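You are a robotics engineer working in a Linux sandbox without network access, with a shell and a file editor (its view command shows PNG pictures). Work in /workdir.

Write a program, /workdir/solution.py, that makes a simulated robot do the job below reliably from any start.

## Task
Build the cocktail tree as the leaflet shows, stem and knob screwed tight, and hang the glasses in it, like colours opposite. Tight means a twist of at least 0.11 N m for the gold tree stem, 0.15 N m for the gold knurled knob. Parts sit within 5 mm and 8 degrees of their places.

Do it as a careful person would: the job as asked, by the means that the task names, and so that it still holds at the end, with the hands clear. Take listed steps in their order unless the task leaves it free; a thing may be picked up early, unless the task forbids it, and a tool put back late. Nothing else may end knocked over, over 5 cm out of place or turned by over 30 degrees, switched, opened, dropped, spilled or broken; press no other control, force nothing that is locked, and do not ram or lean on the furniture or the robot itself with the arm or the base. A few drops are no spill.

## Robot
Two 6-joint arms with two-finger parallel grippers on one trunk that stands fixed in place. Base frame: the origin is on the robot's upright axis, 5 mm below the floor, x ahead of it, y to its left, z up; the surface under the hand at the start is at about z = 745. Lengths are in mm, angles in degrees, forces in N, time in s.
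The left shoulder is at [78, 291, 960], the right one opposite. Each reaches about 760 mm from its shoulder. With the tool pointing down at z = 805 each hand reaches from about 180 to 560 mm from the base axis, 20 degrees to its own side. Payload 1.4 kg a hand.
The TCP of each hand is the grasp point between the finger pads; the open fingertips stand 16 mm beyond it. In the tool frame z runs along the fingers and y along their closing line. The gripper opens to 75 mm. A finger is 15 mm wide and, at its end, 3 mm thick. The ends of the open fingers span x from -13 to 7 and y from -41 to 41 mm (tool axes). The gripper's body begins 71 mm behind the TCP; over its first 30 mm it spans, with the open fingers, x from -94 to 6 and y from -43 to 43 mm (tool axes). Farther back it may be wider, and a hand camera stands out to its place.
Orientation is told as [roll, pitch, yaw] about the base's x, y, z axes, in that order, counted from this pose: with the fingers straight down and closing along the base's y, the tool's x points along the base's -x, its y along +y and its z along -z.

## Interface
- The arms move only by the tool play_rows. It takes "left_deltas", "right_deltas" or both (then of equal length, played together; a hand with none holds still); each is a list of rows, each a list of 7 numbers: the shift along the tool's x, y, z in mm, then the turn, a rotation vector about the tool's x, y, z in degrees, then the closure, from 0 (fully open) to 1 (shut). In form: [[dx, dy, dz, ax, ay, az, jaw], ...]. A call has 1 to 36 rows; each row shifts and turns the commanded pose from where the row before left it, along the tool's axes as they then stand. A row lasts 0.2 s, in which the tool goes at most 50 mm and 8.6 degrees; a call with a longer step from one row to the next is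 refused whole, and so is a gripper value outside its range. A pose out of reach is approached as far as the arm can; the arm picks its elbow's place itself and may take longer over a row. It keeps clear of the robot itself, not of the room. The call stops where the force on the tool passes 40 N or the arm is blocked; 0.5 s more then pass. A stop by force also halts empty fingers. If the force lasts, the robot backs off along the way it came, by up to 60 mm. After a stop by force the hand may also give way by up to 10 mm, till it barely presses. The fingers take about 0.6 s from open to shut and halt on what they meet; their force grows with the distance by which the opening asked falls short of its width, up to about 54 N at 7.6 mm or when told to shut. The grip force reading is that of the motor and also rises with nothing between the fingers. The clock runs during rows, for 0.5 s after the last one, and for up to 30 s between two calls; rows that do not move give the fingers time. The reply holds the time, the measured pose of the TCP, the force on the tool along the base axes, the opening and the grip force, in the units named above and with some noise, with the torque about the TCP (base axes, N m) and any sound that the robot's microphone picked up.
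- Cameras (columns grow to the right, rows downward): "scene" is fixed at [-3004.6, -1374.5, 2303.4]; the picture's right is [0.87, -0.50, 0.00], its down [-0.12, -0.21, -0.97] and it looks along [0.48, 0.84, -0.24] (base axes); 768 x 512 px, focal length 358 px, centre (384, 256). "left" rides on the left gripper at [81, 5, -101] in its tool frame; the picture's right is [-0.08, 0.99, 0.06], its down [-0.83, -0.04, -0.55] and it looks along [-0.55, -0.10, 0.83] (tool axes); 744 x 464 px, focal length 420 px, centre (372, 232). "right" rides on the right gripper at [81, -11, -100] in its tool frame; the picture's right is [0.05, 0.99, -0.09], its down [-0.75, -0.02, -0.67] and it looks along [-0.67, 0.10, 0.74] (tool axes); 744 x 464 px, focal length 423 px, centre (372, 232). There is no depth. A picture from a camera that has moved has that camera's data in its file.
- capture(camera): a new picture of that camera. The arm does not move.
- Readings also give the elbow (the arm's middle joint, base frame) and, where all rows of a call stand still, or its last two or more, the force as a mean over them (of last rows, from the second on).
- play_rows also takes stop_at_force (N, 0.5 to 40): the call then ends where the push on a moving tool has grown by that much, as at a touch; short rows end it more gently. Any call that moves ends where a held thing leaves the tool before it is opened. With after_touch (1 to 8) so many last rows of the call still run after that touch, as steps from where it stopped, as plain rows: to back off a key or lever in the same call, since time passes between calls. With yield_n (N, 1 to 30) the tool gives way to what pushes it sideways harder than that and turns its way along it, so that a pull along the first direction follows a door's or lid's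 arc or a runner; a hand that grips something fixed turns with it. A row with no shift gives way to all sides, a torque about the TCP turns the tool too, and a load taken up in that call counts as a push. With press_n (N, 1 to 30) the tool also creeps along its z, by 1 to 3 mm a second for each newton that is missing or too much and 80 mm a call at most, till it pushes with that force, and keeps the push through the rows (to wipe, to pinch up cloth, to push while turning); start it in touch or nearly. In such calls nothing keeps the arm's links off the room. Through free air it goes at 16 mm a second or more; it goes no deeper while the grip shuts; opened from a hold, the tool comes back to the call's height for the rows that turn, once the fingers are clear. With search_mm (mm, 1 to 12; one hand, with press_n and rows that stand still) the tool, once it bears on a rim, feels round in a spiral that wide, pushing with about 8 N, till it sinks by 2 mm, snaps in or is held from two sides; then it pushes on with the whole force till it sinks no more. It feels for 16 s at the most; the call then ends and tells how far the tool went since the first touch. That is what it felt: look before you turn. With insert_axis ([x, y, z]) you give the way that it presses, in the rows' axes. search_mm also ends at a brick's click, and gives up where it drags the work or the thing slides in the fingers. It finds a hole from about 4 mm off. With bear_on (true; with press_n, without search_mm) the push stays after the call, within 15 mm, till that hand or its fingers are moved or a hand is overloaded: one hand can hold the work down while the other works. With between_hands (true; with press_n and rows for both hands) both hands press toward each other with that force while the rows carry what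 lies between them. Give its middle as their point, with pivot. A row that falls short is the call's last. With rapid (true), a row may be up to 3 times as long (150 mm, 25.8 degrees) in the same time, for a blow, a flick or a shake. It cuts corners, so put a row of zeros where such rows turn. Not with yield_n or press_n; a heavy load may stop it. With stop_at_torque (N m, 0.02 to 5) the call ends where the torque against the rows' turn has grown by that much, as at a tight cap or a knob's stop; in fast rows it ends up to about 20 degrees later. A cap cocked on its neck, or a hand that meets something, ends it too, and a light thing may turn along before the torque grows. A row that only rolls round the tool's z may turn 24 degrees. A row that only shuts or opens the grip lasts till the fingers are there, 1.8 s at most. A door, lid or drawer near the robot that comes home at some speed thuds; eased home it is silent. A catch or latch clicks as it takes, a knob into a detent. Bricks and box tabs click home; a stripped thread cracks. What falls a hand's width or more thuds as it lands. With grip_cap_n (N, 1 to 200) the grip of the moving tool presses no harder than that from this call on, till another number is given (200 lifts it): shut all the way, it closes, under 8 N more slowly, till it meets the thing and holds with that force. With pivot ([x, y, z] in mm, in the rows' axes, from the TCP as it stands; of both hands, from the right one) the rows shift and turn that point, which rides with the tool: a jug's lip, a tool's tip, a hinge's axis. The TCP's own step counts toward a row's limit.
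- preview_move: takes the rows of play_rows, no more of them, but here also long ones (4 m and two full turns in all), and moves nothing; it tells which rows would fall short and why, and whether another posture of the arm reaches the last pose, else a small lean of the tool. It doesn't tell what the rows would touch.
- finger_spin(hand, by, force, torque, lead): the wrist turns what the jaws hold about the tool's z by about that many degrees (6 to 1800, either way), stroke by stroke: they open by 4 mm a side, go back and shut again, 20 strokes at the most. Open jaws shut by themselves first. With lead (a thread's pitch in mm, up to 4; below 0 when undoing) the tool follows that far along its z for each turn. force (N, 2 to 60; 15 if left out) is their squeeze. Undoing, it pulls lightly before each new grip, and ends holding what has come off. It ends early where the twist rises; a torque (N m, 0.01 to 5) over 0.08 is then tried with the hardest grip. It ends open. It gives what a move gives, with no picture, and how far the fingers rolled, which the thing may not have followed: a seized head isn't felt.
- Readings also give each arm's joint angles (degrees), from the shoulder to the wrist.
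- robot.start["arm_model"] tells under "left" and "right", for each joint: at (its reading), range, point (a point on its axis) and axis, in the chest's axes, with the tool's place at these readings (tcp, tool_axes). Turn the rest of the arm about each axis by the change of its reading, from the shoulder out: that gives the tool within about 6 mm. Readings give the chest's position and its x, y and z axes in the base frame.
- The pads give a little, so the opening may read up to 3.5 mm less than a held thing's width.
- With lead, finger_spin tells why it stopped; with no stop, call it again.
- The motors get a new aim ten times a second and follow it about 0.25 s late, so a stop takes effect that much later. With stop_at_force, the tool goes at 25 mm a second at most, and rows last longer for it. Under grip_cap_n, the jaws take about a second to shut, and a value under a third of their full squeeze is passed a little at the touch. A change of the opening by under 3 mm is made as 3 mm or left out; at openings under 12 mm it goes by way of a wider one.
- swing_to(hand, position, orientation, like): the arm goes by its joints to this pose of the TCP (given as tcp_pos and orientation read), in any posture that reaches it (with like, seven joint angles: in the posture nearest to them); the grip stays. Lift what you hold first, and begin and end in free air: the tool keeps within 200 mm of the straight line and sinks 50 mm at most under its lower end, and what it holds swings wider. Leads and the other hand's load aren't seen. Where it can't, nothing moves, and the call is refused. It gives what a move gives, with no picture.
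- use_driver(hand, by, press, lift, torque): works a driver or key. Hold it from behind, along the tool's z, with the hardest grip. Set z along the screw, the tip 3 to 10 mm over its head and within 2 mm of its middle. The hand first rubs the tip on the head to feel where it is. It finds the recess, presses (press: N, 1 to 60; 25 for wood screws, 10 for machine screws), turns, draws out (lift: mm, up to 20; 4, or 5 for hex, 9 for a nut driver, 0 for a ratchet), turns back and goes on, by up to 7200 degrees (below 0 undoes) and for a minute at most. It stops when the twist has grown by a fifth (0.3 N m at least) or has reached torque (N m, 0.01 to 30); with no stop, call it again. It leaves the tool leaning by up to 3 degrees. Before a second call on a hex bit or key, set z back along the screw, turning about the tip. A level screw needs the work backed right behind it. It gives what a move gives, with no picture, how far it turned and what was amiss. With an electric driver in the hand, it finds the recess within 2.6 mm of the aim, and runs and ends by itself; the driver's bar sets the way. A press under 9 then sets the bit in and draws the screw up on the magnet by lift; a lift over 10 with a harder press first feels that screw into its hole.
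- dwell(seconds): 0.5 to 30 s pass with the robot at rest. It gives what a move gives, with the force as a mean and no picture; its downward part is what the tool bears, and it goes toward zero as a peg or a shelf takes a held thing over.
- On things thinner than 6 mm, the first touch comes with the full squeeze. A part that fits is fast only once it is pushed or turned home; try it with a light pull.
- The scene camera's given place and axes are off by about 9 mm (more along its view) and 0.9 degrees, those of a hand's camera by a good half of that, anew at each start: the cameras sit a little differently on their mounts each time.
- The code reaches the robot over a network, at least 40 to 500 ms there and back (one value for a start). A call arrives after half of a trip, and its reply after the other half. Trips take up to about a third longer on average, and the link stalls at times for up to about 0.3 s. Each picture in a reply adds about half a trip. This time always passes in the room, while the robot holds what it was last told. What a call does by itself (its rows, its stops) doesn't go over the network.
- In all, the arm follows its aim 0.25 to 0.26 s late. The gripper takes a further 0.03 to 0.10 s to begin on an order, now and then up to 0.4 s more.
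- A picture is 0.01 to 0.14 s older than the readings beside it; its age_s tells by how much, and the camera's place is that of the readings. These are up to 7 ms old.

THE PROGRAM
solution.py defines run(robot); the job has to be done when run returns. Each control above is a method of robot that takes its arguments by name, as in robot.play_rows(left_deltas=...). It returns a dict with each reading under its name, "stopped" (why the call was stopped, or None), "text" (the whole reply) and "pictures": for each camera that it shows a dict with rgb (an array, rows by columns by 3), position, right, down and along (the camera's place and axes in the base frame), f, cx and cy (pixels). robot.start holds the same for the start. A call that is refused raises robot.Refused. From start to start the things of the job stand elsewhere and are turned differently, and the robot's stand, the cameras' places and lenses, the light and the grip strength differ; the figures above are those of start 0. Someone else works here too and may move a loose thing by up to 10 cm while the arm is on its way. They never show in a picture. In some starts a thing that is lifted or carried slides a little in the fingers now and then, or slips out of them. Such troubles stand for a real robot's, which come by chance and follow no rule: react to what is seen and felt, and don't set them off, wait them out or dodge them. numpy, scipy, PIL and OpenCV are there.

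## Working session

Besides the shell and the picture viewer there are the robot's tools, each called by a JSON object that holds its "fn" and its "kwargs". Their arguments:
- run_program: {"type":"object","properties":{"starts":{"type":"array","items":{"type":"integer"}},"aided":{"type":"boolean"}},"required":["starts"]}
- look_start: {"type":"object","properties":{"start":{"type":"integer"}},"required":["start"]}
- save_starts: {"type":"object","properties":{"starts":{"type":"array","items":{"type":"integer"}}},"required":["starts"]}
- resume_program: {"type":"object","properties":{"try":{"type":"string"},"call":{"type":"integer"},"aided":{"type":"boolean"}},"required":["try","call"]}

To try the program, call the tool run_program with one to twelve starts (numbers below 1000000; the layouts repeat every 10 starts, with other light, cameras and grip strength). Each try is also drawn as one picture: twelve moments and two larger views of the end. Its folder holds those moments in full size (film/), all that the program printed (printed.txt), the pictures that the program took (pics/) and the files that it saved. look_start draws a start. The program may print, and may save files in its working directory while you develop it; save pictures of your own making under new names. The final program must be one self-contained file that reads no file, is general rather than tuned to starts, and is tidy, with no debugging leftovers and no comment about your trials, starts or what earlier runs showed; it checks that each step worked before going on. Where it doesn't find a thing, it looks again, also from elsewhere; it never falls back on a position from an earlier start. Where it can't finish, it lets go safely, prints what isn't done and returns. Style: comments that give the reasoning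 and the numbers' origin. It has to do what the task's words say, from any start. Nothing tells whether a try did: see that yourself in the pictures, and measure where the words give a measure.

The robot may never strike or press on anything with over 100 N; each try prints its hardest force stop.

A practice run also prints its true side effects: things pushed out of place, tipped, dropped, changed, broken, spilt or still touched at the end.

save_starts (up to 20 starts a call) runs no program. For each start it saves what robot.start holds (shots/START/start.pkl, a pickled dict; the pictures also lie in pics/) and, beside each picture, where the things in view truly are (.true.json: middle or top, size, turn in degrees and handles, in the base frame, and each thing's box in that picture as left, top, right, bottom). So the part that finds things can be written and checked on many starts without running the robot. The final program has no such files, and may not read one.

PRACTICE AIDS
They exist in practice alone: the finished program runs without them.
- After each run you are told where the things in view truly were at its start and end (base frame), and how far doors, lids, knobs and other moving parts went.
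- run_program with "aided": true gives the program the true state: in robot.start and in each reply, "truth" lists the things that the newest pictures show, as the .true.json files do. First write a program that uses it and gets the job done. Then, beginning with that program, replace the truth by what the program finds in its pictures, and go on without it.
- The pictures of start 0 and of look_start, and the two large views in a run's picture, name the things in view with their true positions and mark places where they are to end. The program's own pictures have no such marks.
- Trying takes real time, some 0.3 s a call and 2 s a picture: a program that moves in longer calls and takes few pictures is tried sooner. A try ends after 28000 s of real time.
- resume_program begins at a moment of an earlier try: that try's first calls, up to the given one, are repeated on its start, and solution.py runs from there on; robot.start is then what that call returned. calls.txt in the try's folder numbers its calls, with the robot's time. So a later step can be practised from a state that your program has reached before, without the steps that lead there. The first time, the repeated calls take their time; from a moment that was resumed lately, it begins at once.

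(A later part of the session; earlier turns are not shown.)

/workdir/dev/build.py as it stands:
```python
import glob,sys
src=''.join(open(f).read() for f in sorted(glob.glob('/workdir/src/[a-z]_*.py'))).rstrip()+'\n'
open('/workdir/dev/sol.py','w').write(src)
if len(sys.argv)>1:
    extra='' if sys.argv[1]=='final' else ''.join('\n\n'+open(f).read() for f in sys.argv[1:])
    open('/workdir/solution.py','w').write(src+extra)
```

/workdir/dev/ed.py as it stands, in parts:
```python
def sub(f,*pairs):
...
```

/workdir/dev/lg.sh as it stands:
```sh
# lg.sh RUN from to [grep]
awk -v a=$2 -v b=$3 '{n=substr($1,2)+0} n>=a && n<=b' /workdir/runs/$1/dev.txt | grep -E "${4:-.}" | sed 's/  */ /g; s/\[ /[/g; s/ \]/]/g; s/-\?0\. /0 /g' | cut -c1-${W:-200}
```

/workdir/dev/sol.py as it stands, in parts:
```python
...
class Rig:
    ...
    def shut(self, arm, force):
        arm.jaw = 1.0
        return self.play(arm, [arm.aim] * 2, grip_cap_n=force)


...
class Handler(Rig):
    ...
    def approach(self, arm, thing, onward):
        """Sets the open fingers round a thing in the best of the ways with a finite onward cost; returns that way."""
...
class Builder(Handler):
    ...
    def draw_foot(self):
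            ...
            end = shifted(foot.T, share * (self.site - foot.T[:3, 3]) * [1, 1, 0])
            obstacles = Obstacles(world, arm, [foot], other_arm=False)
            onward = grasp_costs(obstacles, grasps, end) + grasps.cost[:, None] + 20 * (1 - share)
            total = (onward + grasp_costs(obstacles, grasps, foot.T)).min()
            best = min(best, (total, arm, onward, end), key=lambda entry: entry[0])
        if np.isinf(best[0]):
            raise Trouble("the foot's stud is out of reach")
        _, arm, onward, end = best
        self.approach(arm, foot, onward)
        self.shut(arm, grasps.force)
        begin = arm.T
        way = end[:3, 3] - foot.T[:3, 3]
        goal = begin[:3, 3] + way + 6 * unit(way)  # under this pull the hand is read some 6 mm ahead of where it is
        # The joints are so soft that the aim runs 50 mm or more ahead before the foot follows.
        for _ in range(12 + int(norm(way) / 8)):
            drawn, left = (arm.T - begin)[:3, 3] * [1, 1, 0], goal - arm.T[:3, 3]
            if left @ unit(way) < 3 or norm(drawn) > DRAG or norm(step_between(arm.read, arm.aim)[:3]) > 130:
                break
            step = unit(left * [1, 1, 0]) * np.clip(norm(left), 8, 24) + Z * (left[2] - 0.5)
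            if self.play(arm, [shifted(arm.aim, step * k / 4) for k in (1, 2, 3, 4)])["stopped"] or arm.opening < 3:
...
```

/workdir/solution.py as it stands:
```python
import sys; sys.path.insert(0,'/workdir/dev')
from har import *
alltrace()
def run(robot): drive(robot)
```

```bash
cd /workdir/dev; W=210 bash lg.sh 023_start7 62 82; cat ../src/g_motion.py
```

```text
[62 114] l 1 [0 0 0 0 0 0.] 0.07 -> [401.9 -92.2 765.2] [1.6 -17.2 -91.6] F [1.1 -0.2 0.4] t 0.0 w 70.0 0.0 
[63 116] l 4 [1.5 0.5 -37.8 0 0 -0.] 0.07 -> [402.1 -81. 795.5] [1.9 -17.2 -91.6] F [1.3 -1.8 0.1] t 0.01 w 70.0 0.1 
[64 116] PIC 22 l 0.1s 3 
[64 116] CHECKPOINT 
[64 116] >> draw_foot
[65 120] l 12 [44.5 301.1 0 -37.2 -28.7 -48.2] 0.4 -> [660.6 64.5 818.7] [4.2 -53.2 -35.9] F [-4.8 1.5 1.7] t -0.05 w 46.1 0.1 
[66 120] PIC 23 l 0.2s 4 GONE branch
[67 122] l 2 [4.1 -0.5 29.7 -0.3 0.2 -0.3] 0.71 -> [679.4 57.6 795.9] [3.9 -53.2 -34.9] F [1. 0.1 -2.3] t 0.01 w 22.2 0.0 
[68 123] l 1 [-2.4 -3.5 0.2 0.2 0.2 0.2] 0.71 -> [678.2 52.4 796.9] [4.1 -53.1 -35.2] F [-10.5 4.5 2.7] t 0.0 w 22.2 0.2 
[69 124] l 3 [-1.3 0.8 21.5 0.2 0.1 0.] 0.71 -> [694.8 43.8 787.2] [3.9 -53.1 -35.2] F [-8.9 4.1 1.9] t 0.0 w 22.2 0.1 
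[70 125] l 1 [2.2 -0.3 0.8 0 0.1 0.] 0.71 -> [695.3 43.6 788.1] [4.1 -53.3 -35.3] F [0.6 -0.4 0.5] t -0.01 w 22.2 0.1 
[71 126] l 1 [3.2 -0.5 0.9 0.1 0.3 -0.] 0.71 -> [696.7 42.7 787.3] [4.3 -53.9 -35.6] F [-6.8 2.7 3.1] t -0.05 w 22.2 0.0 
[72 128] l 1 [3.6 -0.4 -0.9 0.1 0.9 -0.1] 0.71 -> [696.1 43. 786.9] [4.3 -53.8 -35.6] F [-10.9 4.3 3.6] t 0.02 w 22.2 0.0 
[73 129] l 2 [0 0 0 0 0 0.] 1.0 {'grip_cap_n': 200} -> [695.7 40.7 788.7] [3.6 -54.1 -35.4] F [9.1 -3.6 -2.4] t 0.04 w 10.2 5.3 STOP stopped in row 1 (left hand): the force on the tool passed its limit at 40 N 
[74 131] l 4 [14.5 2.7 -18.9 0 0 0.] 1.0 -> [686.4 48.2 788.8] [5.6 -57.5 -37.1] F [16.4 -7. -0.6] t -0.08 w 7.2 51.9 stops so far: 1, the hardest at 40 N
[75 132] l 4 [15. 2.7 -18.6 0 0 0.] 1.0 -> [668.5 59.5 787.7] [5.3 -58. -37.2] F [9.7 -5.5 -0.1] t 0.05 w 7.2 51.4 stops so far: 1, the hardest at 40 N
[76 134] l 4 [14.5 2.9 -18.9 0 0 0.] 1.0 -> [648.9 72.1 787.3] [4.9 -57.7 -37.4] F [8.4 -5.4 -0.2] t 0.04 w 7.2 52.1 stops so far: 1, the hardest at 40 N
[77 136] l 4 [14.6 3.1 -18.8 0 0 0.] 1.0 -> [629.8 86. 786.7] [4.7 -57.6 -37.7] F [9.5 -5.2 -0.7] t 0.0 w 7.2 52.2 stops so far: 1, the hardest at 40 N
[78 137] l 4 [14.6 3.2 -18.8 0 0 0.] 1.0 -> [609.1 101. 787.1] [4.3 -57.3 -37.7] F [12.1 -6.4 -2.] t -0.04 w 7.2 51.6 stops so far: 1, the hardest at 40 N
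[79 139] l 4 [15.4 3.4 -18.2 0 0 0.] 1.0 -> [592.4 113.9 785.8] [4.3 -57.5 -38.] F [7.7 -6.8 -0.2] t 0.03 w 7.1 51.5 stops so far: 1, the hardest at 40 N
[80 140] l 2 [-12. -11.7 11.7 1.5 -3.5 1.2] 1.0 -> [592.2 112.2 785.2] [4.3 -57.8 -38.2] F [-0.9 0 -1.] t -0.08 w 7.1 52.2 stops so far: 1, the hardest at 40 N
[81 141] l 1 [0 0 0 0 0 0.] 0.71 -> [592.8 114.3 785.3] [4.1 -57.8 -37.8] F [0.1 -0.5 -1.3] t -0.03 w 22.1 0.0 stops so far: 1, the hardest at 40 N
[82 143] l 4 [1.9 1.2 -37.8 0 0.1 -0.] 0.71 -> [564.8 133.6 799.] [3.1 -56.7 -36.6] F [4.6 -1.9 -3.6] t 0.01 w 22.1 0.0 stops so far: 1, the hardest at 40 N
# ======================================================================================================
# Moving without touching anything
# ======================================================================================================

TRAVEL_MARGIN = 18.0  # the soft joints cut corners and trail by about a centimetre
LEVER = np.array([7, 7, 6, 4, 3, 1.5])  # about the mm that the hand moves for a degree of each joint


class Trouble(Exception):
    """A step did not go as planned. The caller looks again and plans anew."""


class NoWay(Trouble):
    def __init__(self, thing):
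        super().__init__(f"there is no way to handle the {thing.kind.name}")
        self.thing = thing


@functools.lru_cache(maxsize=64)
def hand_spheres(opening):
    """Rows of (x, y, z, radius) in the tool frame that cover the fingers, the gripper's body and the camera."""
    zs, backs, thicks = np.array(FINGER[::-1]).T
    rows = []
    for z in (15, 10, 5, -1, -8, -16, -24, -32, -40, -48):
        back, thick = np.interp(z, zs, backs), np.interp(z, zs, thicks)
        for t in np.linspace(0, 1, 2 + int((FINGER_FRONT - back) / 11)):
            r = (thick + t * (min(thick, 3) - thick)) / 2
            x = FINGER_FRONT - r + t * (back - FINGER_FRONT + 2 * r)
            rows += [(x, side * (opening / 2 + r), z, r + 0.04 * (15 - z)) for side in (-1, 1)]
    half = max(43.0, opening / 2 + 20)
    rows += [(*p, 8) for p in box(np.linspace(-94, 2, 6), np.linspace(5 - half, half - 5, 5), [-62])]
    rows += [(*p, 26) for p in box((-76, -12), (-20, 20), [-92])]
    rows += [(-44, 0, -130, 38), (30, 0, -118, 14), (60, 0, -118, 14), (90, -8, -110, 20), (90, 8, -110, 20)]
    return np.array(rows)


def carried(stack, points):
    """The points as each pose of a stack places them."""
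    return points @ stack[:, :3, :3].transpose(0, 2, 1) + stack[:, None, :3, 3]


def reach_cost(joints):
    """0 well inside the joints' ranges, rising toward their ends and a straight elbow; inf beyond them."""
    low = JOINT_LOW + [0, 0, FOREARM_BEND + 6, 0, 0, 0]
    margin = np.nan_to_num(np.minimum(joints - low, JOINT_HIGH - joints), nan=-1.0)
    return np.where(margin.min(-1) < 2, np.inf, (np.clip(1 - margin / [15, 15, 35, 10, 25, 20], 0, 1) ** 2).sum(-1))


class Obstacles:
    """What one arm has to keep clear of, as things stand now."""

    def __init__(self, world, arm, leave_out=(), other_arm=True, slack=0.0):
        self.arm, self.height, self.fence, self.unlucky = arm, world.height - slack, world.fence, world.unlucky
        self.bodies = [(t.kind.shape, t.T, -slack) for t in world.things if t not in leave_out and t is not arm.held]
        self.bodies += [(PLATE, pose(p=-Z * lower), 18) for lower in (0, 70)]  # a hand under it would be trapped
        if other_arm:
            self.bodies += [(*body, 30) for a in world.arms if a is not arm for body in a.bodies()]

    def of_spheres(self, centres, radii):
        """The least gap (up to 30) for each row of sphere centres."""
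        gap = np.minimum(centres[..., 2] - self.height - radii, 30.0)
        if len(self.fence):  # the leaflet leans back from somewhere behind the parts
            beyond = (centres[..., :2] @ self.fence[:, :2].T + self.fence[:, 2]).max(-1)
            gap = np.minimum(gap, (centres[..., 2] - self.height) / 2 - beyond - radii)
        radii = np.broadcast_to(radii, gap.shape)
        low, high = centres.min((0, 1)), centres.max((0, 1))
        for shape, T, pad in self.bodies:
            middle, bound = apply(T, shape.middle), shape.radius + pad + 30
            if norm(middle - np.clip(middle, low, high)) < bound + 50:
                near = np.nonzero(((centres - middle) ** 2).sum(-1) < (bound + radii) ** 2)
                if len(near[0]):
                    gap[near] = np.minimum(gap[near], shape.distance(apply(inv(T), centres[near])) - radii[near] - pad)
        return gap.min(1)

    def of_hand(self, tools, spheres):
        return self.of_spheres(carried(tools, spheres[:, :3]), spheres[:, 3])

    def of_links(self, posture):
        centres = [posture.elbow + t * (posture.wrist - posture.elbow) for t in (0, 0.25, 0.5, 0.75, 1)]
        centres += [posture.knuckle, posture.knuckle - 65 * posture.under]
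        return self.of_spheres(np.stack(centres, axis=1), np.array([55, 50, 45, 45, 45, 40, 40.0]))

    def of_postures(self, joints, opening=None):
        """The least gap of the whole arm and its load for each set of joint readings."""
        arm = self.arm
        posture = Posture(arm, joints + arm.joint_errors(joints))
        spheres = hand_spheres(round(max(arm.opening, 75 * (1 - arm.jaw)) if opening is None else opening))
        if arm.held:
            skin = apply(arm.held.local, arm.held.kind.skin)
            spheres = np.vstack([spheres, np.c_[skin, np.full(len(skin), 2.0)]])
        tools = arm.base_error() @ posture.tool
        own_base = norm(carried(tools, spheres[::-6, :3])[..., :2] - arm.base[:2], axis=-1).min(1) - 100
        return np.minimum.reduce([self.of_hand(tools, spheres), self.of_links(posture), own_base])

    def route(self, start, goal):
        """Via points in joint space from start to goal: the shortest free path through a small road map."""
        raised = [np.clip(q + [0, -lift, bend, 0, 0, 0], JOINT_LOW + 2, JOINT_HIGH - 2) for q in (start, goal)
                  for lift, bend in ((8, 0), (18, 0), (30, 10), (45, 15), (15, 15), (35, 35))]
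        drawn = np.random.default_rng(0).uniform([-40, -45, 50, 20, 60, -40], [40, 25, 120, 85, 120, 40], (40, 6))
        drawn[:, [0, 5]] += np.linspace(start, goal, 40)[:, [0, 5]]
        nodes = np.vstack([start, goal, raised, drawn])
        shifts = np.vstack([unit(box((-1, 0, 1), (-1, 0, 1), (0.1, 1.3))) * far for far in (35, 100)])
        escapes = self.arm.joints(poses(np.eye(3), shifts)[:, None] @ Posture(self.arm, nodes[:2]).tool).reshape(-1, 6)
        more = np.vstack([nodes, escapes[np.isfinite(reach_cost(escapes))]])
        for road_map, margin in ((nodes, TRAVEL_MARGIN), (more, TRAVEL_MARGIN), (more, TRAVEL_MARGIN / 2)):
            vias = self.shortest(road_map, margin)
            if vias is not None:
                return vias
        raise Trouble(f"the {self.arm.name} arm finds no free way")

    def shortest(self, nodes, margin):
        """The shortest path from the first node to the second; a link is checked only when it is about to be used."""
        gaps = self.of_postures(nodes)
        keep = np.isfinite(reach_cost(nodes)) & (gaps > margin) | (np.arange(len(nodes)) < 2)
        nodes, gaps = nodes[keep], gaps[keep]
        length = norm((nodes[:, None] - nodes) * LEVER, axis=-1)
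        cost, free = length + 40, set()
        while True:
            total, before = dijkstra(cost, indices=1, return_predecessors=True)
            if np.isinf(total[0]):
                return None
            path = [0]
            while path[-1] != 1:
                path.append(before[path[-1]])
            for i, j in zip(path, path[1:]):
                if (i, j) not in free:
                    t = np.linspace(0, 1, 3 + int(length[i, j] / 18))
                    # An end may lie close to something; the way then has to draw away from it.
                    gain = margin / 150 * length[i, j]
                    needed = np.minimum(np.minimum(gaps[i] + gain * t, gaps[j] + gain * (1 - t)) - 2, margin)
                    if (self.of_postures(nodes[i] + np.outer(t, nodes[j] - nodes[i])) < needed).any():
                        cost[i, j] = cost[j, i] = np.inf
                        break
                    free.add((i, j))
            else:
                return nodes[path]


def paced(tools, speed):
    """Picks rows from a fine sequence of tool poses: `speed` mm and 8 degrees a row at most, eased at both ends."""
    shift = norm(np.diff(tools[:, :3, 3], axis=0), axis=1)
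    turn = norm(np.diff(tools[:, :3, :3], axis=0), axis=(1, 2)) / 2 ** 0.5 / DEG
    progress = np.r_[0, np.cumsum(np.maximum(shift / speed, turn / 7.6))]
    steps = np.r_[0.5, np.ones(max(0, int(np.ceil(progress[-1] - 1.3)))), 0.55, 0.25]
    marks = np.cumsum(steps) * progress[-1] / steps.sum()
    return [*tools[np.searchsorted(progress, marks[:-1])], tools[-1]]


class Rig:
    """The robot's controls, in terms of true poses."""

    def __init__(self, robot):
        self.robot = robot
        self.arms = [Arm(name, robot.start) for name in ("left", "right")]
        self.world = World(self.arms)

    def other(self, arm):
        return self.arms[arm is self.arms[0]]

    def call(self, control, **arguments):
        try:
            reply = getattr(self.robot, control)(**arguments)
        except self.robot.Refused as refusal:
            raise Trouble(f"{control} was refused: {refusal}") from None
        for arm in self.arms:
            arm.note(reply)
        return reply

    def look(self, arm):
        return self.world.see(arm, self.robot.capture(camera=arm.name)["pictures"][arm.name])

    def play(self, arm, aims, **options):
        """Sends the commanded pose through the aims, one a row. Returns the last reply."""
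        for first in range(0, len(aims), 36):
            chunk = aims[first:first + 36]
            steps = [inv(a) @ b for a, b in zip([arm.aim, *chunk], chunk)]
            rows = [[*map(float, step[:3, 3]), *map(float, rotvec(step)), float(arm.jaw)] for step in steps]
            reply = self.call("play_rows", **{arm.name + "_deltas": rows}, **options)
            # A stop makes the reading the commanded pose. After a row that fell short it is only a guess at it.
            short = f"{arm.name} hand out of reach" in reply["text"]
            arm.aim = arm.read if reply["stopped"] or short else chunk[-1]
            arm.adrift = (arm.adrift or short) and not reply["stopped"]
            if reply["stopped"]:
                break
        return reply

    def freely(self, arm, aims):
        stopped = self.play(arm, aims)["stopped"]
        if stopped:
            raise Trouble(f"the {arm.name} arm was stopped on its way: {stopped}")

    def travel(self, arm, joints):
        """Goes to the joint readings through free air."""
        vias = Obstacles(self.world, arm).route(arm.joints(arm.read), joints)
        vias[0] = np.nan_to_num(arm.joints(arm.aim) - vias[0]) + vias[0]
        fine = np.vstack([np.linspace(a, b, 2 + int(norm((b - a) * LEVER) * 2)) for a, b in zip(vias, vias[1:])])
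        self.freely(arm, paced(Posture(arm, fine).tool, 32 if arm.held else 45))
        if arm.adrift:  # a swing to the present pose makes the commanded pose known again
            turn = Rotation.from_matrix(arm.read[:3, :3] @ DOWN).as_euler("xyz", degrees=True)
            arm.aim, arm.adrift = arm.read, False
            self.call("swing_to", hand=arm.name, position=arm.read[:3, 3].tolist(), orientation=turn.tolist(),
                      like=np.insert(arm.joints(arm.read), 2, 0).tolist())

    def line(self, arm, T, speed):
        """Rows that take the tool straight to the true pose T, allowing for its present lag behind the aim."""
        joints = arm.joints_for(T)
        if np.isnan(joints).any():
            raise Trouble(f"a pose is out of the {arm.name} arm's reach")
        step = step_between(arm.read, Posture(arm, joints).tool)
        count = int(max(norm(step[:3]) / speed, norm(step[3:]) / 6)) + 1
        return [nudged(arm.aim, step * (k + 1) / count) for k in range(count)]

    def move(self, arm, T, speed=15, within=np.inf):
        """Goes straight to T, and repeats what is left of the way until friction leaves less than `within`."""
        for _ in range(4):
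            self.freely(arm, self.line(arm, T, speed))
            if norm(step_between(arm.T, T) * [1, 1, 1, 0.7, 0.7, 0.7]) < within:
                break

    def relax(self, arm):
        """Takes the aim back to where the tool is, so that the hand does not spring away when it lets go."""
        step = step_between(arm.aim, arm.read)
        count = int(max(norm(step[:3]) / 12, norm(step[3:]) / 4)) + 1
        self.freely(arm, [nudged(arm.aim, step * (k + 1) / count) for k in range(count)])

    def open(self, arm, opening):
        arm.jaw = 1 - min(opening, 75) / 75
        return self.play(arm, [arm.aim])

    def shut(self, arm, force):
        arm.jaw = 1.0
        return self.play(arm, [arm.aim] * 2, grip_cap_n=force)
```

```bash
cd /workdir/dev; cat fake.py fk.sh ed.py; grep -n "def " ../src/f_world.py; grep -n -A12 "def nearest_arm\|def shove" ../src/f_world.py | head -60
```

```text
"""kinematic stand-in: tests planning and flow only"""
from har import *
import layouts,har
from top import why
class FR(Wrap):
    Refused=KeyError
    def __init__(s): pass
def make(s):
    s0,w=load('lay.pkl')[s%10]
    for t in list(w.things):
        if not t.confirmed and sum(u.kind is t.kind for u in w.things)>t.kind.count: w.forget(t)
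    f0,f=layouts.foot(s0),layouts.foot(s)
    foot=[t for t in w.things if t.kind is FOOT][0]
    M=pose(rot((f['yaw']-f0['yaw'])*Z),[*f['centre'][:2],0])@pose(p=-foot.local[:3,3]*[1,1,0])
    for t in w.things: t.local=M@t.local; t.seen_from=[X*0,X*100]; t.misses=0
    tm=World.table_margin
    grid=box(MAP_X,MAP_Y,[0]); m=tm(w,apply(inv(M),grid)).reshape(w.white.shape)
    w.white,w.not_white=(m>0)*1.,(m<=0)*1.
    H=Builder.__new__(Builder); Rig.__init__=lambda s,r:None; H.arms=w.arms; H.world=w; H.__init__(None); H.robot=FR(); H.s=s
    for a in H.arms: a.read=a.aim=Posture(a,PARKED).tool
    return H
Arm.adrift=Thing.seated=False
OUT=[]
def play(s,arm,aims,**k):
    N[0]+=1
    if np.isnan(arm.joints(aims[-1])).any(): OUT.append('NAN'); return {'stopped':None}
    arm.read=arm.aim=aims[-1]
    if arm.jaw<1: arm.opening=75*(1-arm.jaw)
    arm.twist=0
    return {'stopped':None}
def shut(s,arm,f): arm.jaw=1.; arm.opening=s.wd
def look(s,arm):
    w=s.world; w.pictures+=1
    for t in w.things: t.seen_in=w.pictures; t.seen_from.append(arm.camera.T[:3,3])
ap=Handler.approach
def approach(s,arm,t,on):
    way=ap(s,arm,t,on); sk=min(norm(step_between(t.T@x,arm.T)[3:]) for x in GRASPS[t.kind].tools[way])>9; s.wd=GRASPS[t.kind].width[way]; OUT.append(arm.name[0].upper()+t.kind.name[:2]+'~'*int(sk)); return way
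def press(s,arm,slot,*a):
    arm.read=arm.aim=shifted(arm.read,-Z*(s.height_over(arm.held,slot)-a[1])); tilt=angle_between(arm.held.T[:3,2]*np.sign(arm.held.T[2,2]),Z); OUT.append('+'+(f'{tilt:.0f}' if tilt>2.5 else '')); return True
ins=Handler.inspect
def inspect(s,*a,**k):
    r=ins(s,*a,**k)
    if r is None: OUT.append('(blind)')
    return r
def tag(name,t):
    f=getattr(Builder,name)
    def g(s,*a,**k): OUT.append(t(s,*a) if callable(t) else t); return f(s,*a,**k)
    setattr(Builder,name,g)
def install():
    Rig.play,Rig.shut,Rig.look,Handler.approach,Builder.press_home,Handler.inspect=play,shut,look,approach,press,inspect
    Builder.run_down=lambda *a:1
    World.see=lambda *a:None; FR.start={'pictures':{'left':0,'right':0}}
    tag('set_aside','>'); tag('draw_nearer',lambda s,t:f'HOOK-{t.kind.name[:2]}'); tag('lay_down','LAY'); tag('draw_foot',lambda s:f'DRAG{norm((s.site-s.foot.middle)[:2]):.0f}')
    def setback(s,t):
        OUT.append(f'[{t} '+','.join(f.name for f in traceback.extract_tb(t.__traceback__)[2:] if 'sol' in f.filename and f.name not in('next_step','travel','route'))+']')
        if s.attempted is not None: s.world.unlucky.append(s.attempted)
        dump(s,f'/tmp/f{s.s}.pkl'); assert sum(x[0]=='[' for x in OUT)<2
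    rt=Obstacles.route
    def route(o,a,b):
        try: return rt(o,a,b)
        except Trouble:
            if not any(x[0]=='q' for x in OUT): OUT.append(why(o,a)+' -> '+why(o,b))
            raise
    Obstacles.route=route
    Builder.setback=setback
    ns=Builder.next_step
    def step(s,*a):
        if len(OUT)>90: raise RuntimeError('loop')
        return ns(s,*a)
    Builder.next_step=step
if __name__=='__main__':
    install()
    for s in map(int,sys.argv[1:]):
        OUT.clear(); H=make(s); t0=time.time()
        try: H.build()
        except AssertionError: pass
        except Exception: OUT.append(traceback.format_exc()[-300:] if len(OUT)<90 else 'LOOP'); dump(H,f'/tmp/f{s}.pkl')
        print(s,len(H.tree),f'{time.time()-t0:.0f}s',H.site[:2],' '.join(OUT).replace('> ','>').replace(' +','+'),flush=True)
        if 'Error' in OUT[-1]: sys.exit(255)
cd /workdir/dev; export OPENBLAS_NUM_THREADS=1; python3 build.py; echo ${@:-0 30 40 1 21 2 12 3 33 4 24 34 5 15 6 16 26 7 37 8 9 49} | xargs -n 1 -P 2 timeout 250 python3 fake.py 2>&1 | sed 's| draw_nearer,plan_hook||g' | cut -c1-270
def sub(f,*pairs):
    p=f'/workdir/src/{f}' if not f.startswith('/') else f
    import glob
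    p=glob.glob(p+'*')[0]; s=open(p).read()
    for a,b in zip(pairs[::2],pairs[1::2]):
        if isinstance(a,tuple):
            i=s.index(a[0]); j=s.index(a[1],i) if a[1] else len(s); s=s[:i]+b+s[j:]
        else:
            assert s.count(a)==1,(s.count(a),a); s=s.replace(a,b)
    open(p,'w').write(s)
10:def about_pads(local, shift, turn):
19:    def __init__(self, kind, parent, local):
25:    def T(self):
29:    def middle(self):
33:    def confirmed(self):
37:    def locate(self, size):
47:    def correct(self, step):
54:    def __init__(self, arms):
67:    def enter(self, node, covariance):
74:    def loosen(self, node, covariance):
77:    def attach(self, thing, parent, local, covariance):
83:    def shove(self, thing, by, doubt):
87:    def forget(self, thing):
94:    def update(self, H, miss, noise, gate=np.inf):
108:    def relative(self, viewer, node):
113:    def absorb(self, camera, node, shape, fit, gate=np.inf):
128:    def settle(self, thing):
143:    def pin(self, thing, position, play):
154:    def height(self):
157:    def loose(self, *kinds):
160:    def nearest_arm(self, point):
163:    def remoteness(self, thing):
166:    def lacking(self):
171:    def table_margin(self, points):
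183:    def see(self, arm, data):
210:    def is_phantom(self, thing):
221:    def __init__(self, world, arm, picture):
226:    def bodies(self, things):
231:    def others(self, thing=None):
234:    def fit_fingers(self):
243:    def convincing(self, kind, fit, least):
252:    def track(self, thing, may_have_moved):
292:    def moves(self, thing):
301:    def follow(self, thing, fit, move):
312:    def sighted(self, thing, fit):
316:    def evidence(self, colour, hidden):
323:    def match(self, kind, stack, evidence, around, reach):
346:    def slide(self, kind, M, others, reach):
353:    def map_table(self):
366:    def on_plane(self, pixel, height):
371:    def discover(self):
408:    def surrounded(self, patch):
416:    def explained(self, colour, bodies):
420:    def challenge(self, thing):
431:    def identify(self, kinds, around, reach, area, evidence, others):
460:    def add(self, kind, fit):
480:    def put(self, thing, fit):
83:    def shove(self, thing, by, doubt):
84-        thing.local = shifted(thing.local, by)
85-        self.loosen(thing, spread((doubt, doubt, 0), 0))
86-
87-    def forget(self, thing):
88-        self.P = np.delete(np.delete(self.P, thing.slots, 0), thing.slots, 1)
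89-        self.things.remove(thing)
90-        self.nodes.remove(thing)
91-        for node in self.nodes:
92-            node.slots = node.slots - 6 * (node.slots > thing.slots[0])
93-
94-    def update(self, H, miss, noise, gate=np.inf):
95-        """Kalman update for `miss + H @ step = 0`. A miss counts less as it nears the gate, and beyond it not at all."""
--
160:    def nearest_arm(self, point):
161-        return min(self.arms, key=lambda arm: norm(point - arm.base))
162-
163-    def remoteness(self, thing):
164-        return norm(thing.middle - self.nearest_arm(thing.middle).base)
165-
166-    def lacking(self):
167-        """The kinds of which not every piece is accounted for."""
168-        sure = [t.kind for t in self.things if t.confirmed and (t.parent is not self.table or not t.misses)]
169-        return [kind for kind in KINDS if sure.count(kind) < kind.count]
170-
171-    def table_margin(self, points):
172-        """How far inside the white table top the points lie."""
```

```bash
cd /workdir/dev; bash fk.sh 2>&1 | cut -c1-200
```

```text
30 11 11s [473.3 172.2] >Lbr >Lhu DRAG163 Lfo >Lbr >Lbr~ Rst Lst Lst+ Lhu+ Lkn Lkn Lkn+3 Lbr+ Lbr+ Rbr Lbr+ Lbr+ Lpu+ Rpi+ Rpi+ Rpu+
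0 11 12s [433.4 161.4] >Lhu DRAG123 Lfo >Lbr >Lkn >Lbr~ Lst Rst Lst+ Lhu+ Lkn Lkn+ Lbr+ Rbr Lbr+ Lbr Lbr+ Lbr+ Lpu+ Rpi+ Rpi+ Rpu (blind)+
40 11 11s [394.7 112.3] >Lhu DRAG104 Lfo >Lbr Rst Lst Lst+ Lhu+ Lkn Lkn Lkn+ Lbr Lbr+ Lbr Lbr+ Lbr Lbr+ Lbr Lbr+ Rpu+ Rpi+ Rpi+ Rpu (blind)+
1 11 15s [ 471.3 -171. ] >Lst DRAG172 Rfo >Rpi Lst Rst+ Rhu+ Rkn Rkn+ Lbr Rbr+ Lbr Rbr+ Lbr Rbr+ Lbr Lbr Rbr+ Rpi+ Rpu+ Rpu+ Rpi+
21 11 14s [ 454.8 -202.6] >Rpi >Rst DRAG315 Rfo DRAG197 Rfo DRAG79 Rfo >Rkn >Rpu >Lbr~ LAY Rst+ Rhu+ Rkn+ Lbr Rbr Rbr+ Lbr Rbr+ Rbr+ Lbr Rbr+ Rpu+ Rpi+ Rpi+ Rpu+
2 11 15s [384.3  56.8] DRAG138 Rfo >Lbr~ >Lbr Lst~ Lst+ Rhu+ Rkn Lkn Lkn+ Lbr+ Lbr Lbr+ Lbr+ q[ 30.2  19.3  86.1  66.8  76.4 -50.9] all[9.8] links[30.] hand[7.6] ->q[ 19.7  61.8  51.9  60.5 103.8  73.
12 0 4s [ 380. -500.] >Rst >Rkn DRAG200 Rfo DRAG80 Rfo >Rpu >Rbr~ >HOOK-br [the branch is out of reach] >HOOK-br [the branch is out of reach]
3 11 8s [ 432.4 -158. ] >Lst DRAG136 Rfo Lst Rst+ Rhu+ Rkn Rkn+ Lbr Rbr+ Rbr+ Rbr+ Lbr+ Rpu+ Rpi (blind)+ Rpi+ Rpu+
33 11 11s [424.5 177.9] >Lbr >Lbr >Lst DRAG321 Lfo DRAG199 Lfo DRAG76 Lfo >Lbr >HOOK-kn >Lkn Lst+ Rhu+ Lkn Lkn Lkn+ Lbr+ Lbr+ Lbr Lbr+ Lbr+ Lpu+ Rpi+ Rpi+ Rpu (blind)+
4 11 8s [433.9 221.2] DRAG83 Lfo >Lkn Lst Lst Lst+ Lhu+ Lkn Lkn+ Lbr+ Lbr Lbr+ Lbr Lbr+ Lbr Lbr+ Lpu+ Lpi+ Rpi+ Rpu (blind)+
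24 11 10s [344.2  41.9] DRAG110 Lfo Lst Lst+ Rhu+ Rkn Rkn Lkn+ Lbr+ Lbr+ Lbr+ Lbr Lbr+ Rpu+ Rpi+ Rpi (blind)+ Rpu (blind)+
34 11 11s [468. 159.] >Lkn Lst Lst+ Lhu+ Lkn Lkn+ Lbr+ Lbr Lbr+ Lbr Lbr+ Lbr+ Lpu+ Lpi+ Rpi+ Rpu+
5 11 15s [440.3 174.6] DRAG130 Lfo >Lbr >>Rpi >Rhu~ >HOOK-br >Lbr~ >HOOK-kn >Lkn~ Rst Lst+ Rhu+ Lkn Lkn Lkn+ Lbr+ Lbr+ Lbr+ Lbr Lbr+ Rpi+ Lpu+ Rpu+ Rpi (blind)+
15 11 9s [351.8 -56.4] DRAG46 Lfo Rst Rst Rst+ Rhu+ Rkn Rkn Rkn+ Lbr+ Lbr Lbr+ Lbr+ Lbr (blind)+ Rpu+ Rpi+ Rpi+ Rpu+
16 11 9s [444.5 207.4] DRAG78 Lfo Lst Lst+ Lhu+ Lkn Lkn+ Lbr Lbr+ Lbr Lbr+ Lbr+ Lbr+ Lpu+ Rpi+ Rpi+ Lpu+
6 11 10s [462. 269.] Lst Lst+ Lhu+ Lkn Lkn Lkn+ Lbr Lbr+ Lbr Lbr+ Lbr+ Lbr+ Lpu+ Lpi+ Lpi+ Lpu+
7 11 13s [435.6 207.8] >Lbr >Lhu DRAG305 Lfo DRAG186 Lfo DRAG66 Lfo >Lbr >HOOK-br >Lbr~ Rst Rst Lst+ Lhu+ Rkn Rkn Lkn+ Rbr Lbr+ Lbr+ Lbr+ Lbr Lbr+ Lpu+ Rpi+ Rpi+ Rpu (blind)+
26 11 14s [ 413.9 -120.6] >Lst DRAG127 Rfo >Rhu >Rkn Lst Rst+ Rhu+ Rkn+ Rbr+ Lbr Rbr+ Lbr Rbr+ Lbr+ Rpu+ Rpi+ Rpi+ Rpu+
37 11 12s [372.1  41.5] >Lhu DRAG168 Rfo DRAG48 Lfo >Lkn Rst Lst Lst+ Lhu+ Lkn Lkn Lkn+ Rbr+ Lbr+ Lbr Lbr+ Lbr Lbr+ Lpu+ Rpi+ Rpu+ Rpi (blind)+
8 11 15s [395.4 119.1] >Lbr DRAG86 Lfo >Rkn >Lbr Rst Lst+ Rhu+ Rkn Lkn+ Lbr+ Lbr Lbr+ Lbr Lbr+ Lbr+ Lpi+ Rpu+ Rpu (blind)+ Rpi+
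9 11 11s [440.2 103.1] >Lbr DRAG174 Lfo >Lkn Rst Lst+ Lhu+ Lkn Lkn Lkn+ Lbr+ Lbr Lbr+ Lbr+ Lbr Lbr+ Lpi+ Rpu+ Rpu+ Rpi+
49 11 12s [ 434.1 -156.6] >Rbr DRAG169 Rfo DRAG58 Rfo >Rhu >Lkn >Rbr Rst Rst+ Rhu+ Lkn Rkn+ Rbr+ Lbr Rbr+ Lbr Rbr+ Rbr Rbr+ Rpi+ Rpu+ Rpu+ Rpi+
```

```bash
cd /workdir/dev; cat > e1.py <<'EOF'
from ed import sub
sub('j_','''        self.approach(arm, foot, onward)
        self.shut(arm, grasps.force)
''','''        self.approach(arm, foot, onward)
        self.shut(arm, 7)  # under 8 N the fingers close slowly, and do not strike the unyielding stud
        self.shut(arm, grasps.force)
''')
EOF
python3 e1.py; python3 build.py
```

```text
(no output)
```

{"fn": "run_program", "kwargs": {"starts": [3,4,9,15,21,33,26,37], "aided": true}}

```text
start 3: the program ran to its end; ended at 1143 s after 751 calls; force stops 0; side effects: none; picture: runs/025_start3/film.png
truly, at the start (base frame, mm): marble tree foot middle [506.0, -65.0, 757.0], turned -59.0 degrees; walnut hub middle [279.0, -339.0, 749.0], turned -72.0 degrees; gold tree branch middle [304.0, -59.0, 741.0], turned -76.0 degrees; purple cordial glass middle [227.0, -228.0, 773.0], turned -106.0 degrees; gold tree branch middle [478.0, 203.0, 757.0], turned 133.0 degrees; pink cordial glass middle [444.0, -467.0, 773.0], turned 121.0 degrees; gold tree branch middle [338.0, 315.0, 741.0], turned 56.0 degrees; purple cordial glass middle [537.0, -381.0, 773.0], turned -161.0 degrees; gold tree branch middle [308.0, 90.0, 741.0], turned -46.0 degrees; pink cordial glass middle [416.0, -304.0, 773.0], turned -164.0 degrees; gold tree stem middle [389.0, -164.0, 755.0], turned 110.0 degrees; gold knurled knob middle [534.0, 100.0, 748.0], turned 69.0 degrees; beech branch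 rest middle [493.0, 238.0, 748.0], turned -134.0 degrees
truly, at the end (base frame, mm): marble tree foot middle [431.0, -151.0, 757.0], turned -34.0 degrees; walnut hub middle [430.0, -151.0, 899.0], turned -23.0 degrees; gold tree branch middle [494.0, -179.0, 908.0], turned -23.0 degrees; purple cordial glass middle [470.0, -57.0, 933.0], turned 99.0 degrees; gold tree branch middle [403.0, -215.0, 908.0], turned -113.0 degrees; pink cordial glass middle [337.0, -111.0, 933.0], turned 134.0 degrees; gold tree branch middle [367.0, -124.0, 908.0], turned 157.0 degrees; purple cordial glass middle [391.0, -243.0, 933.0], turned 42.0 degrees; gold tree branch middle [458.0, -87.0, 908.0], turned 67.0 degrees; pink cordial glass middle [524.0, -192.0, 933.0], turned -142.0 degrees; gold tree stem middle [431.0, -151.0, 844.0], turned -97.0 degrees; gold knurled knob middle [431.0, -151.0, 935.0], turned 71.0 degrees; beech branch rest middle [493.0, 238.0, 748.0], turned -134.0 degrees
22 Setback: the left arm was stopped on its way: stopped in row 4 (left hand): the held thing left the tool; the commanded pose is now the measured one.
448 Setback: the branch cannot be taken as planned.
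544 Setback: the right arm was stopped on its way: stopped in row 6 (right hand): the held thing left the tool; the commanded pose is now the measured one.
The tree is built and the glasses hang in it.
[751] END 11 pics 160 cpu 78

start 4: the program ran to its end; ended at 1243 s after 854 calls; force stops 0; side effects: none; picture: runs/025_start4/film.png
truly, at the start (base frame, mm): marble tree foot middle [522.0, 205.0, 767.0], turned -112.0 degrees; walnut hub middle [378.0, 53.0, 760.0], turned -167.0 degrees; gold tree branch middle [505.0, 630.0, 768.0], turned -71.0 degrees; purple cordial glass middle [637.0, -103.0, 784.0], turned -51.0 degrees; gold tree branch middle [548.0, 534.0, 768.0], turned -12.0 degrees; pink cordial glass middle [617.0, -5.0, 784.0], turned 7.0 degrees; gold tree branch middle [377.0, 384.0, 752.0], turned 74.0 degrees; purple cordial glass middle [286.0, -119.0, 784.0], turned 84.0 degrees; gold tree branch middle [547.0, 471.0, 763.0], turned -176.0 degrees; pink cordial glass middle [430.0, -231.0, 784.0], turned 95.0 degrees; gold tree stem middle [659.0, 319.0, 765.0], turned 94.0 degrees; gold knurled knob middle [522.0, 77.0, 758.0], turned -38.0 degrees; beech branch rest middle [509.0, 508.0, 759.0], turned -102.0 degrees
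truly, at the end (base frame, mm): marble tree foot middle [446.0, 215.0, 767.0], turned -116.0 degrees; walnut hub middle [447.0, 215.0, 910.0], turned -147.0 degrees; gold tree branch middle [389.0, 177.0, 918.0], turned -147.0 degrees; purple cordial glass middle [363.0, 160.0, 943.0], turned 26.0 degrees; gold tree branch middle [408.0, 273.0, 918.0], turned 124.0 degrees; pink cordial glass middle [390.0, 299.0, 943.0], turned 60.0 degrees; gold tree branch middle [505.0, 253.0, 918.0], turned 33.0 degrees; purple cordial glass middle [530.0, 270.0, 943.0], turned -108.0 degrees; gold tree branch middle [485.0, 157.0, 918.0], turned -57.0 degrees; pink cordial glass middle [503.0, 131.0, 943.0], turned 117.0 degrees; gold tree stem middle [446.0, 215.0, 855.0], turned 142.0 degrees; gold knurled knob middle [446.0, 215.0, 945.0], turned 43.0 degrees; beech branch rest middle [507.0, 508.0, 759.0], turned -102.0 degrees; wooden muddler middle [342.0, -681.0, 809.0], turned -94.0 degrees
849 Setback: play_rows was refused: row 1 steps farther than a row can; nothing moved.
The tree is built and the glasses hang in it.
[853] END 11 pics 183 cpu 88

start 9: the program ran to its end; ended at 1026 s after 722 calls; force stops 0; side effects: none; picture: runs/025_start9/film.png
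truly, at the start (base frame, mm): marble tree foot middle [553.0, 147.0, 751.0], turned -89.0 degrees; walnut hub middle [349.0, -51.0, 744.0], turned 132.0 degrees; gold tree branch middle [416.0, 554.0, 736.0], turned -168.0 degrees; purple cordial glass middle [638.0, -31.0, 768.0], turned -3.0 degrees; gold tree branch middle [424.0, 407.0, 750.0], turned 28.0 degrees; pink cordial glass middle [336.0, -161.0, 768.0], turned -112.0 degrees; gold tree branch middle [352.0, 120.0, 736.0], turned -36.0 degrees; purple cordial glass middle [549.0, -21.0, 768.0], turned 83.0 degrees; gold tree branch middle [610.0, 353.0, 736.0], turned 47.0 degrees; pink cordial glass middle [405.0, -225.0, 768.0], turned -94.0 degrees; gold tree stem middle [480.0, -130.0, 750.0], turned -94.0 degrees; gold knurled knob middle [354.0, 210.0, 742.0], turned -11.0 degrees; beech branch rest middle [504.0, 403.0, 743.0], turned -117.0 degrees
truly, at the end (base frame, mm): marble tree foot middle [380.0, 78.0, 751.0], turned -114.0 degrees; walnut hub middle [380.0, 78.0, 894.0], turned 101.0 degrees; gold tree branch middle [368.0, 146.0, 902.0], turned 101.0 degrees; purple cordial glass middle [362.0, 178.0, 927.0], turned -23.0 degrees; gold tree branch middle [449.0, 91.0, 902.0], turned 11.0 degrees; pink cordial glass middle [481.0, 96.0, 927.0], turned -51.0 degrees; gold tree branch middle [393.0, 10.0, 902.0], turned -79.0 degrees; purple cordial glass middle [398.0, -20.0, 927.0], turned 19.0 degrees; gold tree branch middle [312.0, 65.0, 902.0], turned -169.0 degrees; pink cordial glass middle [282.0, 60.0, 927.0], turned 20.0 degrees; gold tree stem middle [380.0, 78.0, 839.0], turned -107.0 degrees; gold knurled knob middle [380.0, 78.0, 929.0], turned 29.0 degrees;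 beech branch rest middle [504.0, 403.0, 743.0], turned -117.0 degrees
The tree is built and the glasses hang in it.
[722] END 11 pics 145 cpu 65

start 15: the program ran to its end; ended at 1029 s after 696 calls; force stops 0; side effects: none; picture: runs/025_start15/film.png
truly, at the start (base frame, mm): marble tree foot middle [396.0, -21.0, 755.0], turned 57.0 degrees; walnut hub middle [598.0, -387.0, 748.0], turned -116.0 degrees; gold tree branch middle [272.0, 157.0, 740.0], turned -79.0 degrees; purple cordial glass middle [310.0, -357.0, 772.0], turned 148.0 degrees; gold tree branch middle [413.0, 405.0, 740.0], turned -2.0 degrees; pink cordial glass middle [429.0, -371.0, 772.0], turned -149.0 degrees; gold tree branch middle [569.0, 180.0, 740.0], turned 22.0 degrees; purple cordial glass middle [355.0, -231.0, 772.0], turned -118.0 degrees; gold tree branch middle [610.0, 24.0, 740.0], turned 103.0 degrees; pink cordial glass middle [574.0, -520.0, 772.0], turned 149.0 degrees; gold tree stem middle [286.0, -488.0, 753.0], turned 144.0 degrees; beech branch rest middle [409.0, 228.0, 747.0], turned -103.0 degrees
truly, at the end (base frame, mm): marble tree foot middle [360.0, -52.0, 755.0], turned 54.0 degrees; walnut hub middle [360.0, -52.0, 898.0], turned -95.0 degrees; gold tree branch middle [367.0, 17.0, 906.0], turned 84.0 degrees; purple cordial glass middle [460.0, -61.0, 931.0], turned -83.0 degrees; gold tree branch middle [429.0, -59.0, 906.0], turned -5.0 degrees; pink cordial glass middle [370.0, 48.0, 931.0], turned 10.0 degrees; gold tree branch middle [354.0, -121.0, 906.0], turned -96.0 degrees; purple cordial glass middle [259.0, -43.0, 931.0], turned -138.0 degrees; gold tree branch middle [291.0, -45.0, 906.0], turned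 174.0 degrees; pink cordial glass middle [350.0, -152.0, 931.0], turned 96.0 degrees; gold tree stem middle [360.0, -52.0, 843.0], turned -50.0 degrees; gold knurled knob middle [360.0, -52.0, 933.0], turned -81.0 degrees; beech branch rest middle [409.0, 228.0, 747.0], turned -103.0 degrees
260 Setback: the right arm was stopped on its way: stopped in row 6 (right hand): the held thing left the tool; the commanded pose is now the measured one.
The tree is built and the glasses hang in it.
[696] END 11 pics 148 cpu 62

start 21: the program ran to its end; ended at 1694 s after 1029 calls; force stops 0; side effects: ct branch2 on the floor; picture: runs/025_start21/film.png
truly, at the start (base frame, mm): marble tree foot middle [740.0, -55.0, 768.0], turned -83.0 degrees; walnut hub middle [618.0, -444.0, 760.0], turned 64.0 degrees; gold tree branch middle [528.0, 41.0, 752.0], turned -166.0 degrees; purple cordial glass middle [768.0, -280.0, 784.0], turned -115.0 degrees; gold tree branch middle [582.0, 209.0, 752.0], turned -103.0 degrees; pink cordial glass middle [749.0, -385.0, 784.0], turned 10.0 degrees; gold tree branch middle [760.0, 210.0, 766.0], turned -104.0 degrees; purple cordial glass middle [745.0, -516.0, 784.0], turned 93.0 degrees; gold tree branch middle [714.0, 324.0, 759.0], turned -38.0 degrees; pink cordial glass middle [522.0, -123.0, 784.0], turned 165.0 degrees; gold tree stem middle [581.0, -94.0, 766.0], turned 99.0 degrees; gold knurled knob middle [562.0, -299.0, 759.0], turned 28.0 degrees
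truly, at the end (base frame, mm): marble tree foot middle [477.0, -187.0, 768.0], turned -82.0 degrees; walnut hub middle [477.0, -187.0, 911.0], turned 60.0 degrees; gold tree branch middle [417.0, -152.0, 920.0], turned 150.0 degrees; purple cordial glass middle [421.0, 178.0, 784.0], turned -115.0 degrees; gold tree branch middle [536.0, -223.0, 920.0], turned -30.0 degrees; pink cordial glass middle [749.0, -385.0, 784.0], turned 10.0 degrees; gold tree branch middle [411.0, -382.0, 24.0], turned -156.0 degrees; purple cordial glass middle [745.0, -516.0, 784.0], turned 93.0 degrees; gold tree branch middle [512.0, -128.0, 920.0], turned 60.0 degrees; pink cordial glass middle [478.0, -465.0, 784.0], turned 168.0 degrees; gold tree stem middle [477.0, -187.0, 856.0], turned 113.0 degrees
629 Setback: the branch is not where it was.
839 Setback: the branch is nowhere to be seen.
902 Setback: the branch is nowhere to be seen.
965 Setback: the branch is nowhere to be seen.
1028 Setback: the branch is nowhere to be seen.
[1029] END 6 pics 239 cpu 123

start 33: the program ran to its end; ended at 1254 s after 920 calls; force stops 0; side effects: none; picture: runs/025_start33/film.png
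truly, at the start (base frame, mm): marble tree foot middle [712.0, 21.0, 767.0], turned -59.0 degrees; walnut hub middle [485.0, -253.0, 759.0], turned -72.0 degrees; gold tree branch middle [510.0, 28.0, 751.0], turned -76.0 degrees; purple cordial glass middle [433.0, -142.0, 783.0], turned -106.0 degrees; gold tree branch middle [685.0, 289.0, 767.0], turned 133.0 degrees; pink cordial glass middle [650.0, -381.0, 783.0], turned 121.0 degrees; gold tree branch middle [544.0, 402.0, 751.0], turned 56.0 degrees; purple cordial glass middle [743.0, -295.0, 783.0], turned -161.0 degrees; pink cordial glass middle [623.0, -218.0, 783.0], turned -164.0 degrees; gold tree stem middle [595.0, -78.0, 765.0], turned 110.0 degrees
truly, at the end (base frame, mm): marble tree foot middle [439.0, 163.0, 767.0], turned -71.0 degrees; gold tree branch middle [495.0, 204.0, 918.0], turned 36.0 degrees; purple cordial glass middle [498.0, 82.0, 943.0], turned -99.0 degrees; gold tree branch middle [398.0, 218.0, 918.0], turned 126.0 degrees; pink cordial glass middle [359.0, 102.0, 943.0], turned -157.0 degrees; gold tree branch middle [383.0, 121.0, 918.0], turned -144.0 degrees; purple cordial glass middle [381.0, 243.0, 943.0], turned -119.0 degrees; pink cordial glass middle [519.0, 222.0, 943.0], turned 174.0 degrees; gold tree stem middle [439.0, 163.0, 854.0], turned 95.0 degrees; gold knurled knob middle [439.0, 163.0, 945.0], turned -25.0 degrees
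The tree is built and the glasses hang in it.
[920] END 11 pics 190 cpu 80

start 26: the program ran to its end; ended at 1041 s after 707 calls; force stops 0; side effects: none; picture: runs/025_start26/film.png
truly, at the start (base frame, mm): marble tree foot middle [493.0, -29.0, 760.0], turned -70.0 degrees; walnut hub middle [321.0, -246.0, 753.0], turned -5.0 degrees; gold tree branch middle [365.0, 289.0, 759.0], turned -81.0 degrees; purple cordial glass middle [405.0, -407.0, 777.0], turned -23.0 degrees; gold tree branch middle [495.0, 424.0, 745.0], turned -135.0 degrees; pink cordial glass middle [616.0, -246.0, 777.0], turned -58.0 degrees; gold tree branch middle [567.0, 177.0, 745.0], turned 129.0 degrees; purple cordial glass middle [511.0, -233.0, 777.0], turned 163.0 degrees; gold tree branch middle [252.0, 193.0, 745.0], turned 180.0 degrees; pink cordial glass middle [497.0, -419.0, 777.0], turned -35.0 degrees; gold tree stem middle [302.0, -20.0, 758.0], turned 118.0 degrees; gold knurled knob middle [297.0, -152.0, 751.0], turned -67.0 degrees; beech branch rest middle [411.0, 233.0, 752.0], turned -105.0 degrees
truly, at the end (base frame, mm): marble tree foot middle [409.0, -66.0, 760.0], turned -67.0 degrees; walnut hub middle [408.0, -66.0, 903.0], turned -15.0 degrees; gold tree branch middle [475.0, -84.0, 911.0], turned -15.0 degrees; purple cordial glass middle [505.0, -91.0, 936.0], turned -24.0 degrees; gold tree branch middle [341.0, -49.0, 911.0], turned 165.0 degrees; pink cordial glass middle [381.0, -163.0, 936.0], turned -102.0 degrees; gold tree branch middle [390.0, -134.0, 911.0], turned -105.0 degrees; purple cordial glass middle [310.0, -40.0, 936.0], turned -80.0 degrees; gold tree branch middle [426.0, 1.0, 911.0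], turned 75.0 degrees; pink cordial glass middle [434.0, 32.0, 936.0], turned -5.0 degrees; gold knurled knob middle [409.0, -66.0, 938.0], turned -93.0 degrees; beech branch rest middle [411.0, 233.0, 752.0], turned -105.0 degrees
The tree is built and the glasses hang in it.
[707] END 11 pics 139 cpu 67

start 37: the program ran to its end; ended at 1082 s after 735 calls; force stops 0; side effects: none; picture: runs/025_start37/film.png
truly, at the start (base frame, mm): marble tree foot middle [544.0, 5.0, 760.0], turned -92.0 degrees; walnut hub middle [361.0, 21.0, 753.0], turned 5.0 degrees; gold tree branch middle [666.0, 444.0, 745.0], turned -1.0 degrees; purple cordial glass middle [466.0, -155.0, 777.0], turned 98.0 degrees; gold tree branch middle [338.0, 186.0, 745.0], turned -117.0 degrees; pink cordial glass middle [612.0, -177.0, 777.0], turned -82.0 degrees; gold tree branch middle [605.0, 212.0, 745.0], turned 9.0 degrees; purple cordial glass middle [352.0, -173.0, 777.0], turned -48.0 degrees; gold tree branch middle [389.0, 371.0, 745.0], turned 126.0 degrees; pink cordial glass middle [413.0, -387.0, 777.0], turned -43.0 degrees; gold tree stem middle [494.0, -246.0, 759.0], turned 55.0 degrees; gold knurled knob middle [352.0, -80.0, 751.0], turned -158.0 degrees
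truly, at the end (base frame, mm): marble tree foot middle [397.0, 44.0, 760.0], turned -86.0 degrees; walnut hub middle [397.0, 44.0, 903.0], turned 94.0 degrees; gold tree branch middle [328.0, 39.0, 912.0], turned -176.0 degrees; purple cordial glass middle [296.0, 37.0, 937.0], turned -153.0 degrees; gold tree branch middle [466.0, 49.0, 912.0], turned 4.0 degrees; pink cordial glass middle [390.0, 145.0, 936.0], turned -77.0 degrees; gold tree branch middle [392.0, 113.0, 912.0], turned 94.0 degrees; purple cordial glass middle [498.0, 51.0, 936.0], turned -43.0 degrees; gold tree branch middle [403.0, -25.0, 912.0], turned -86.0 degrees; pink cordial glass middle [404.0, -55.0, 937.0], turned -27.0 degrees; gold tree stem middle [397.0, 44.0, 848.0], turned 112.0 degrees; gold knurled knob middle [397.0, 44.0, 939.0], turned -162.0 degrees; beech branch rest middle [509.0, 359.0, 752.0], turned -101.0 degrees
The tree is built and the glasses hang in it.
[735] END 11 pics 148 cpu 71
```

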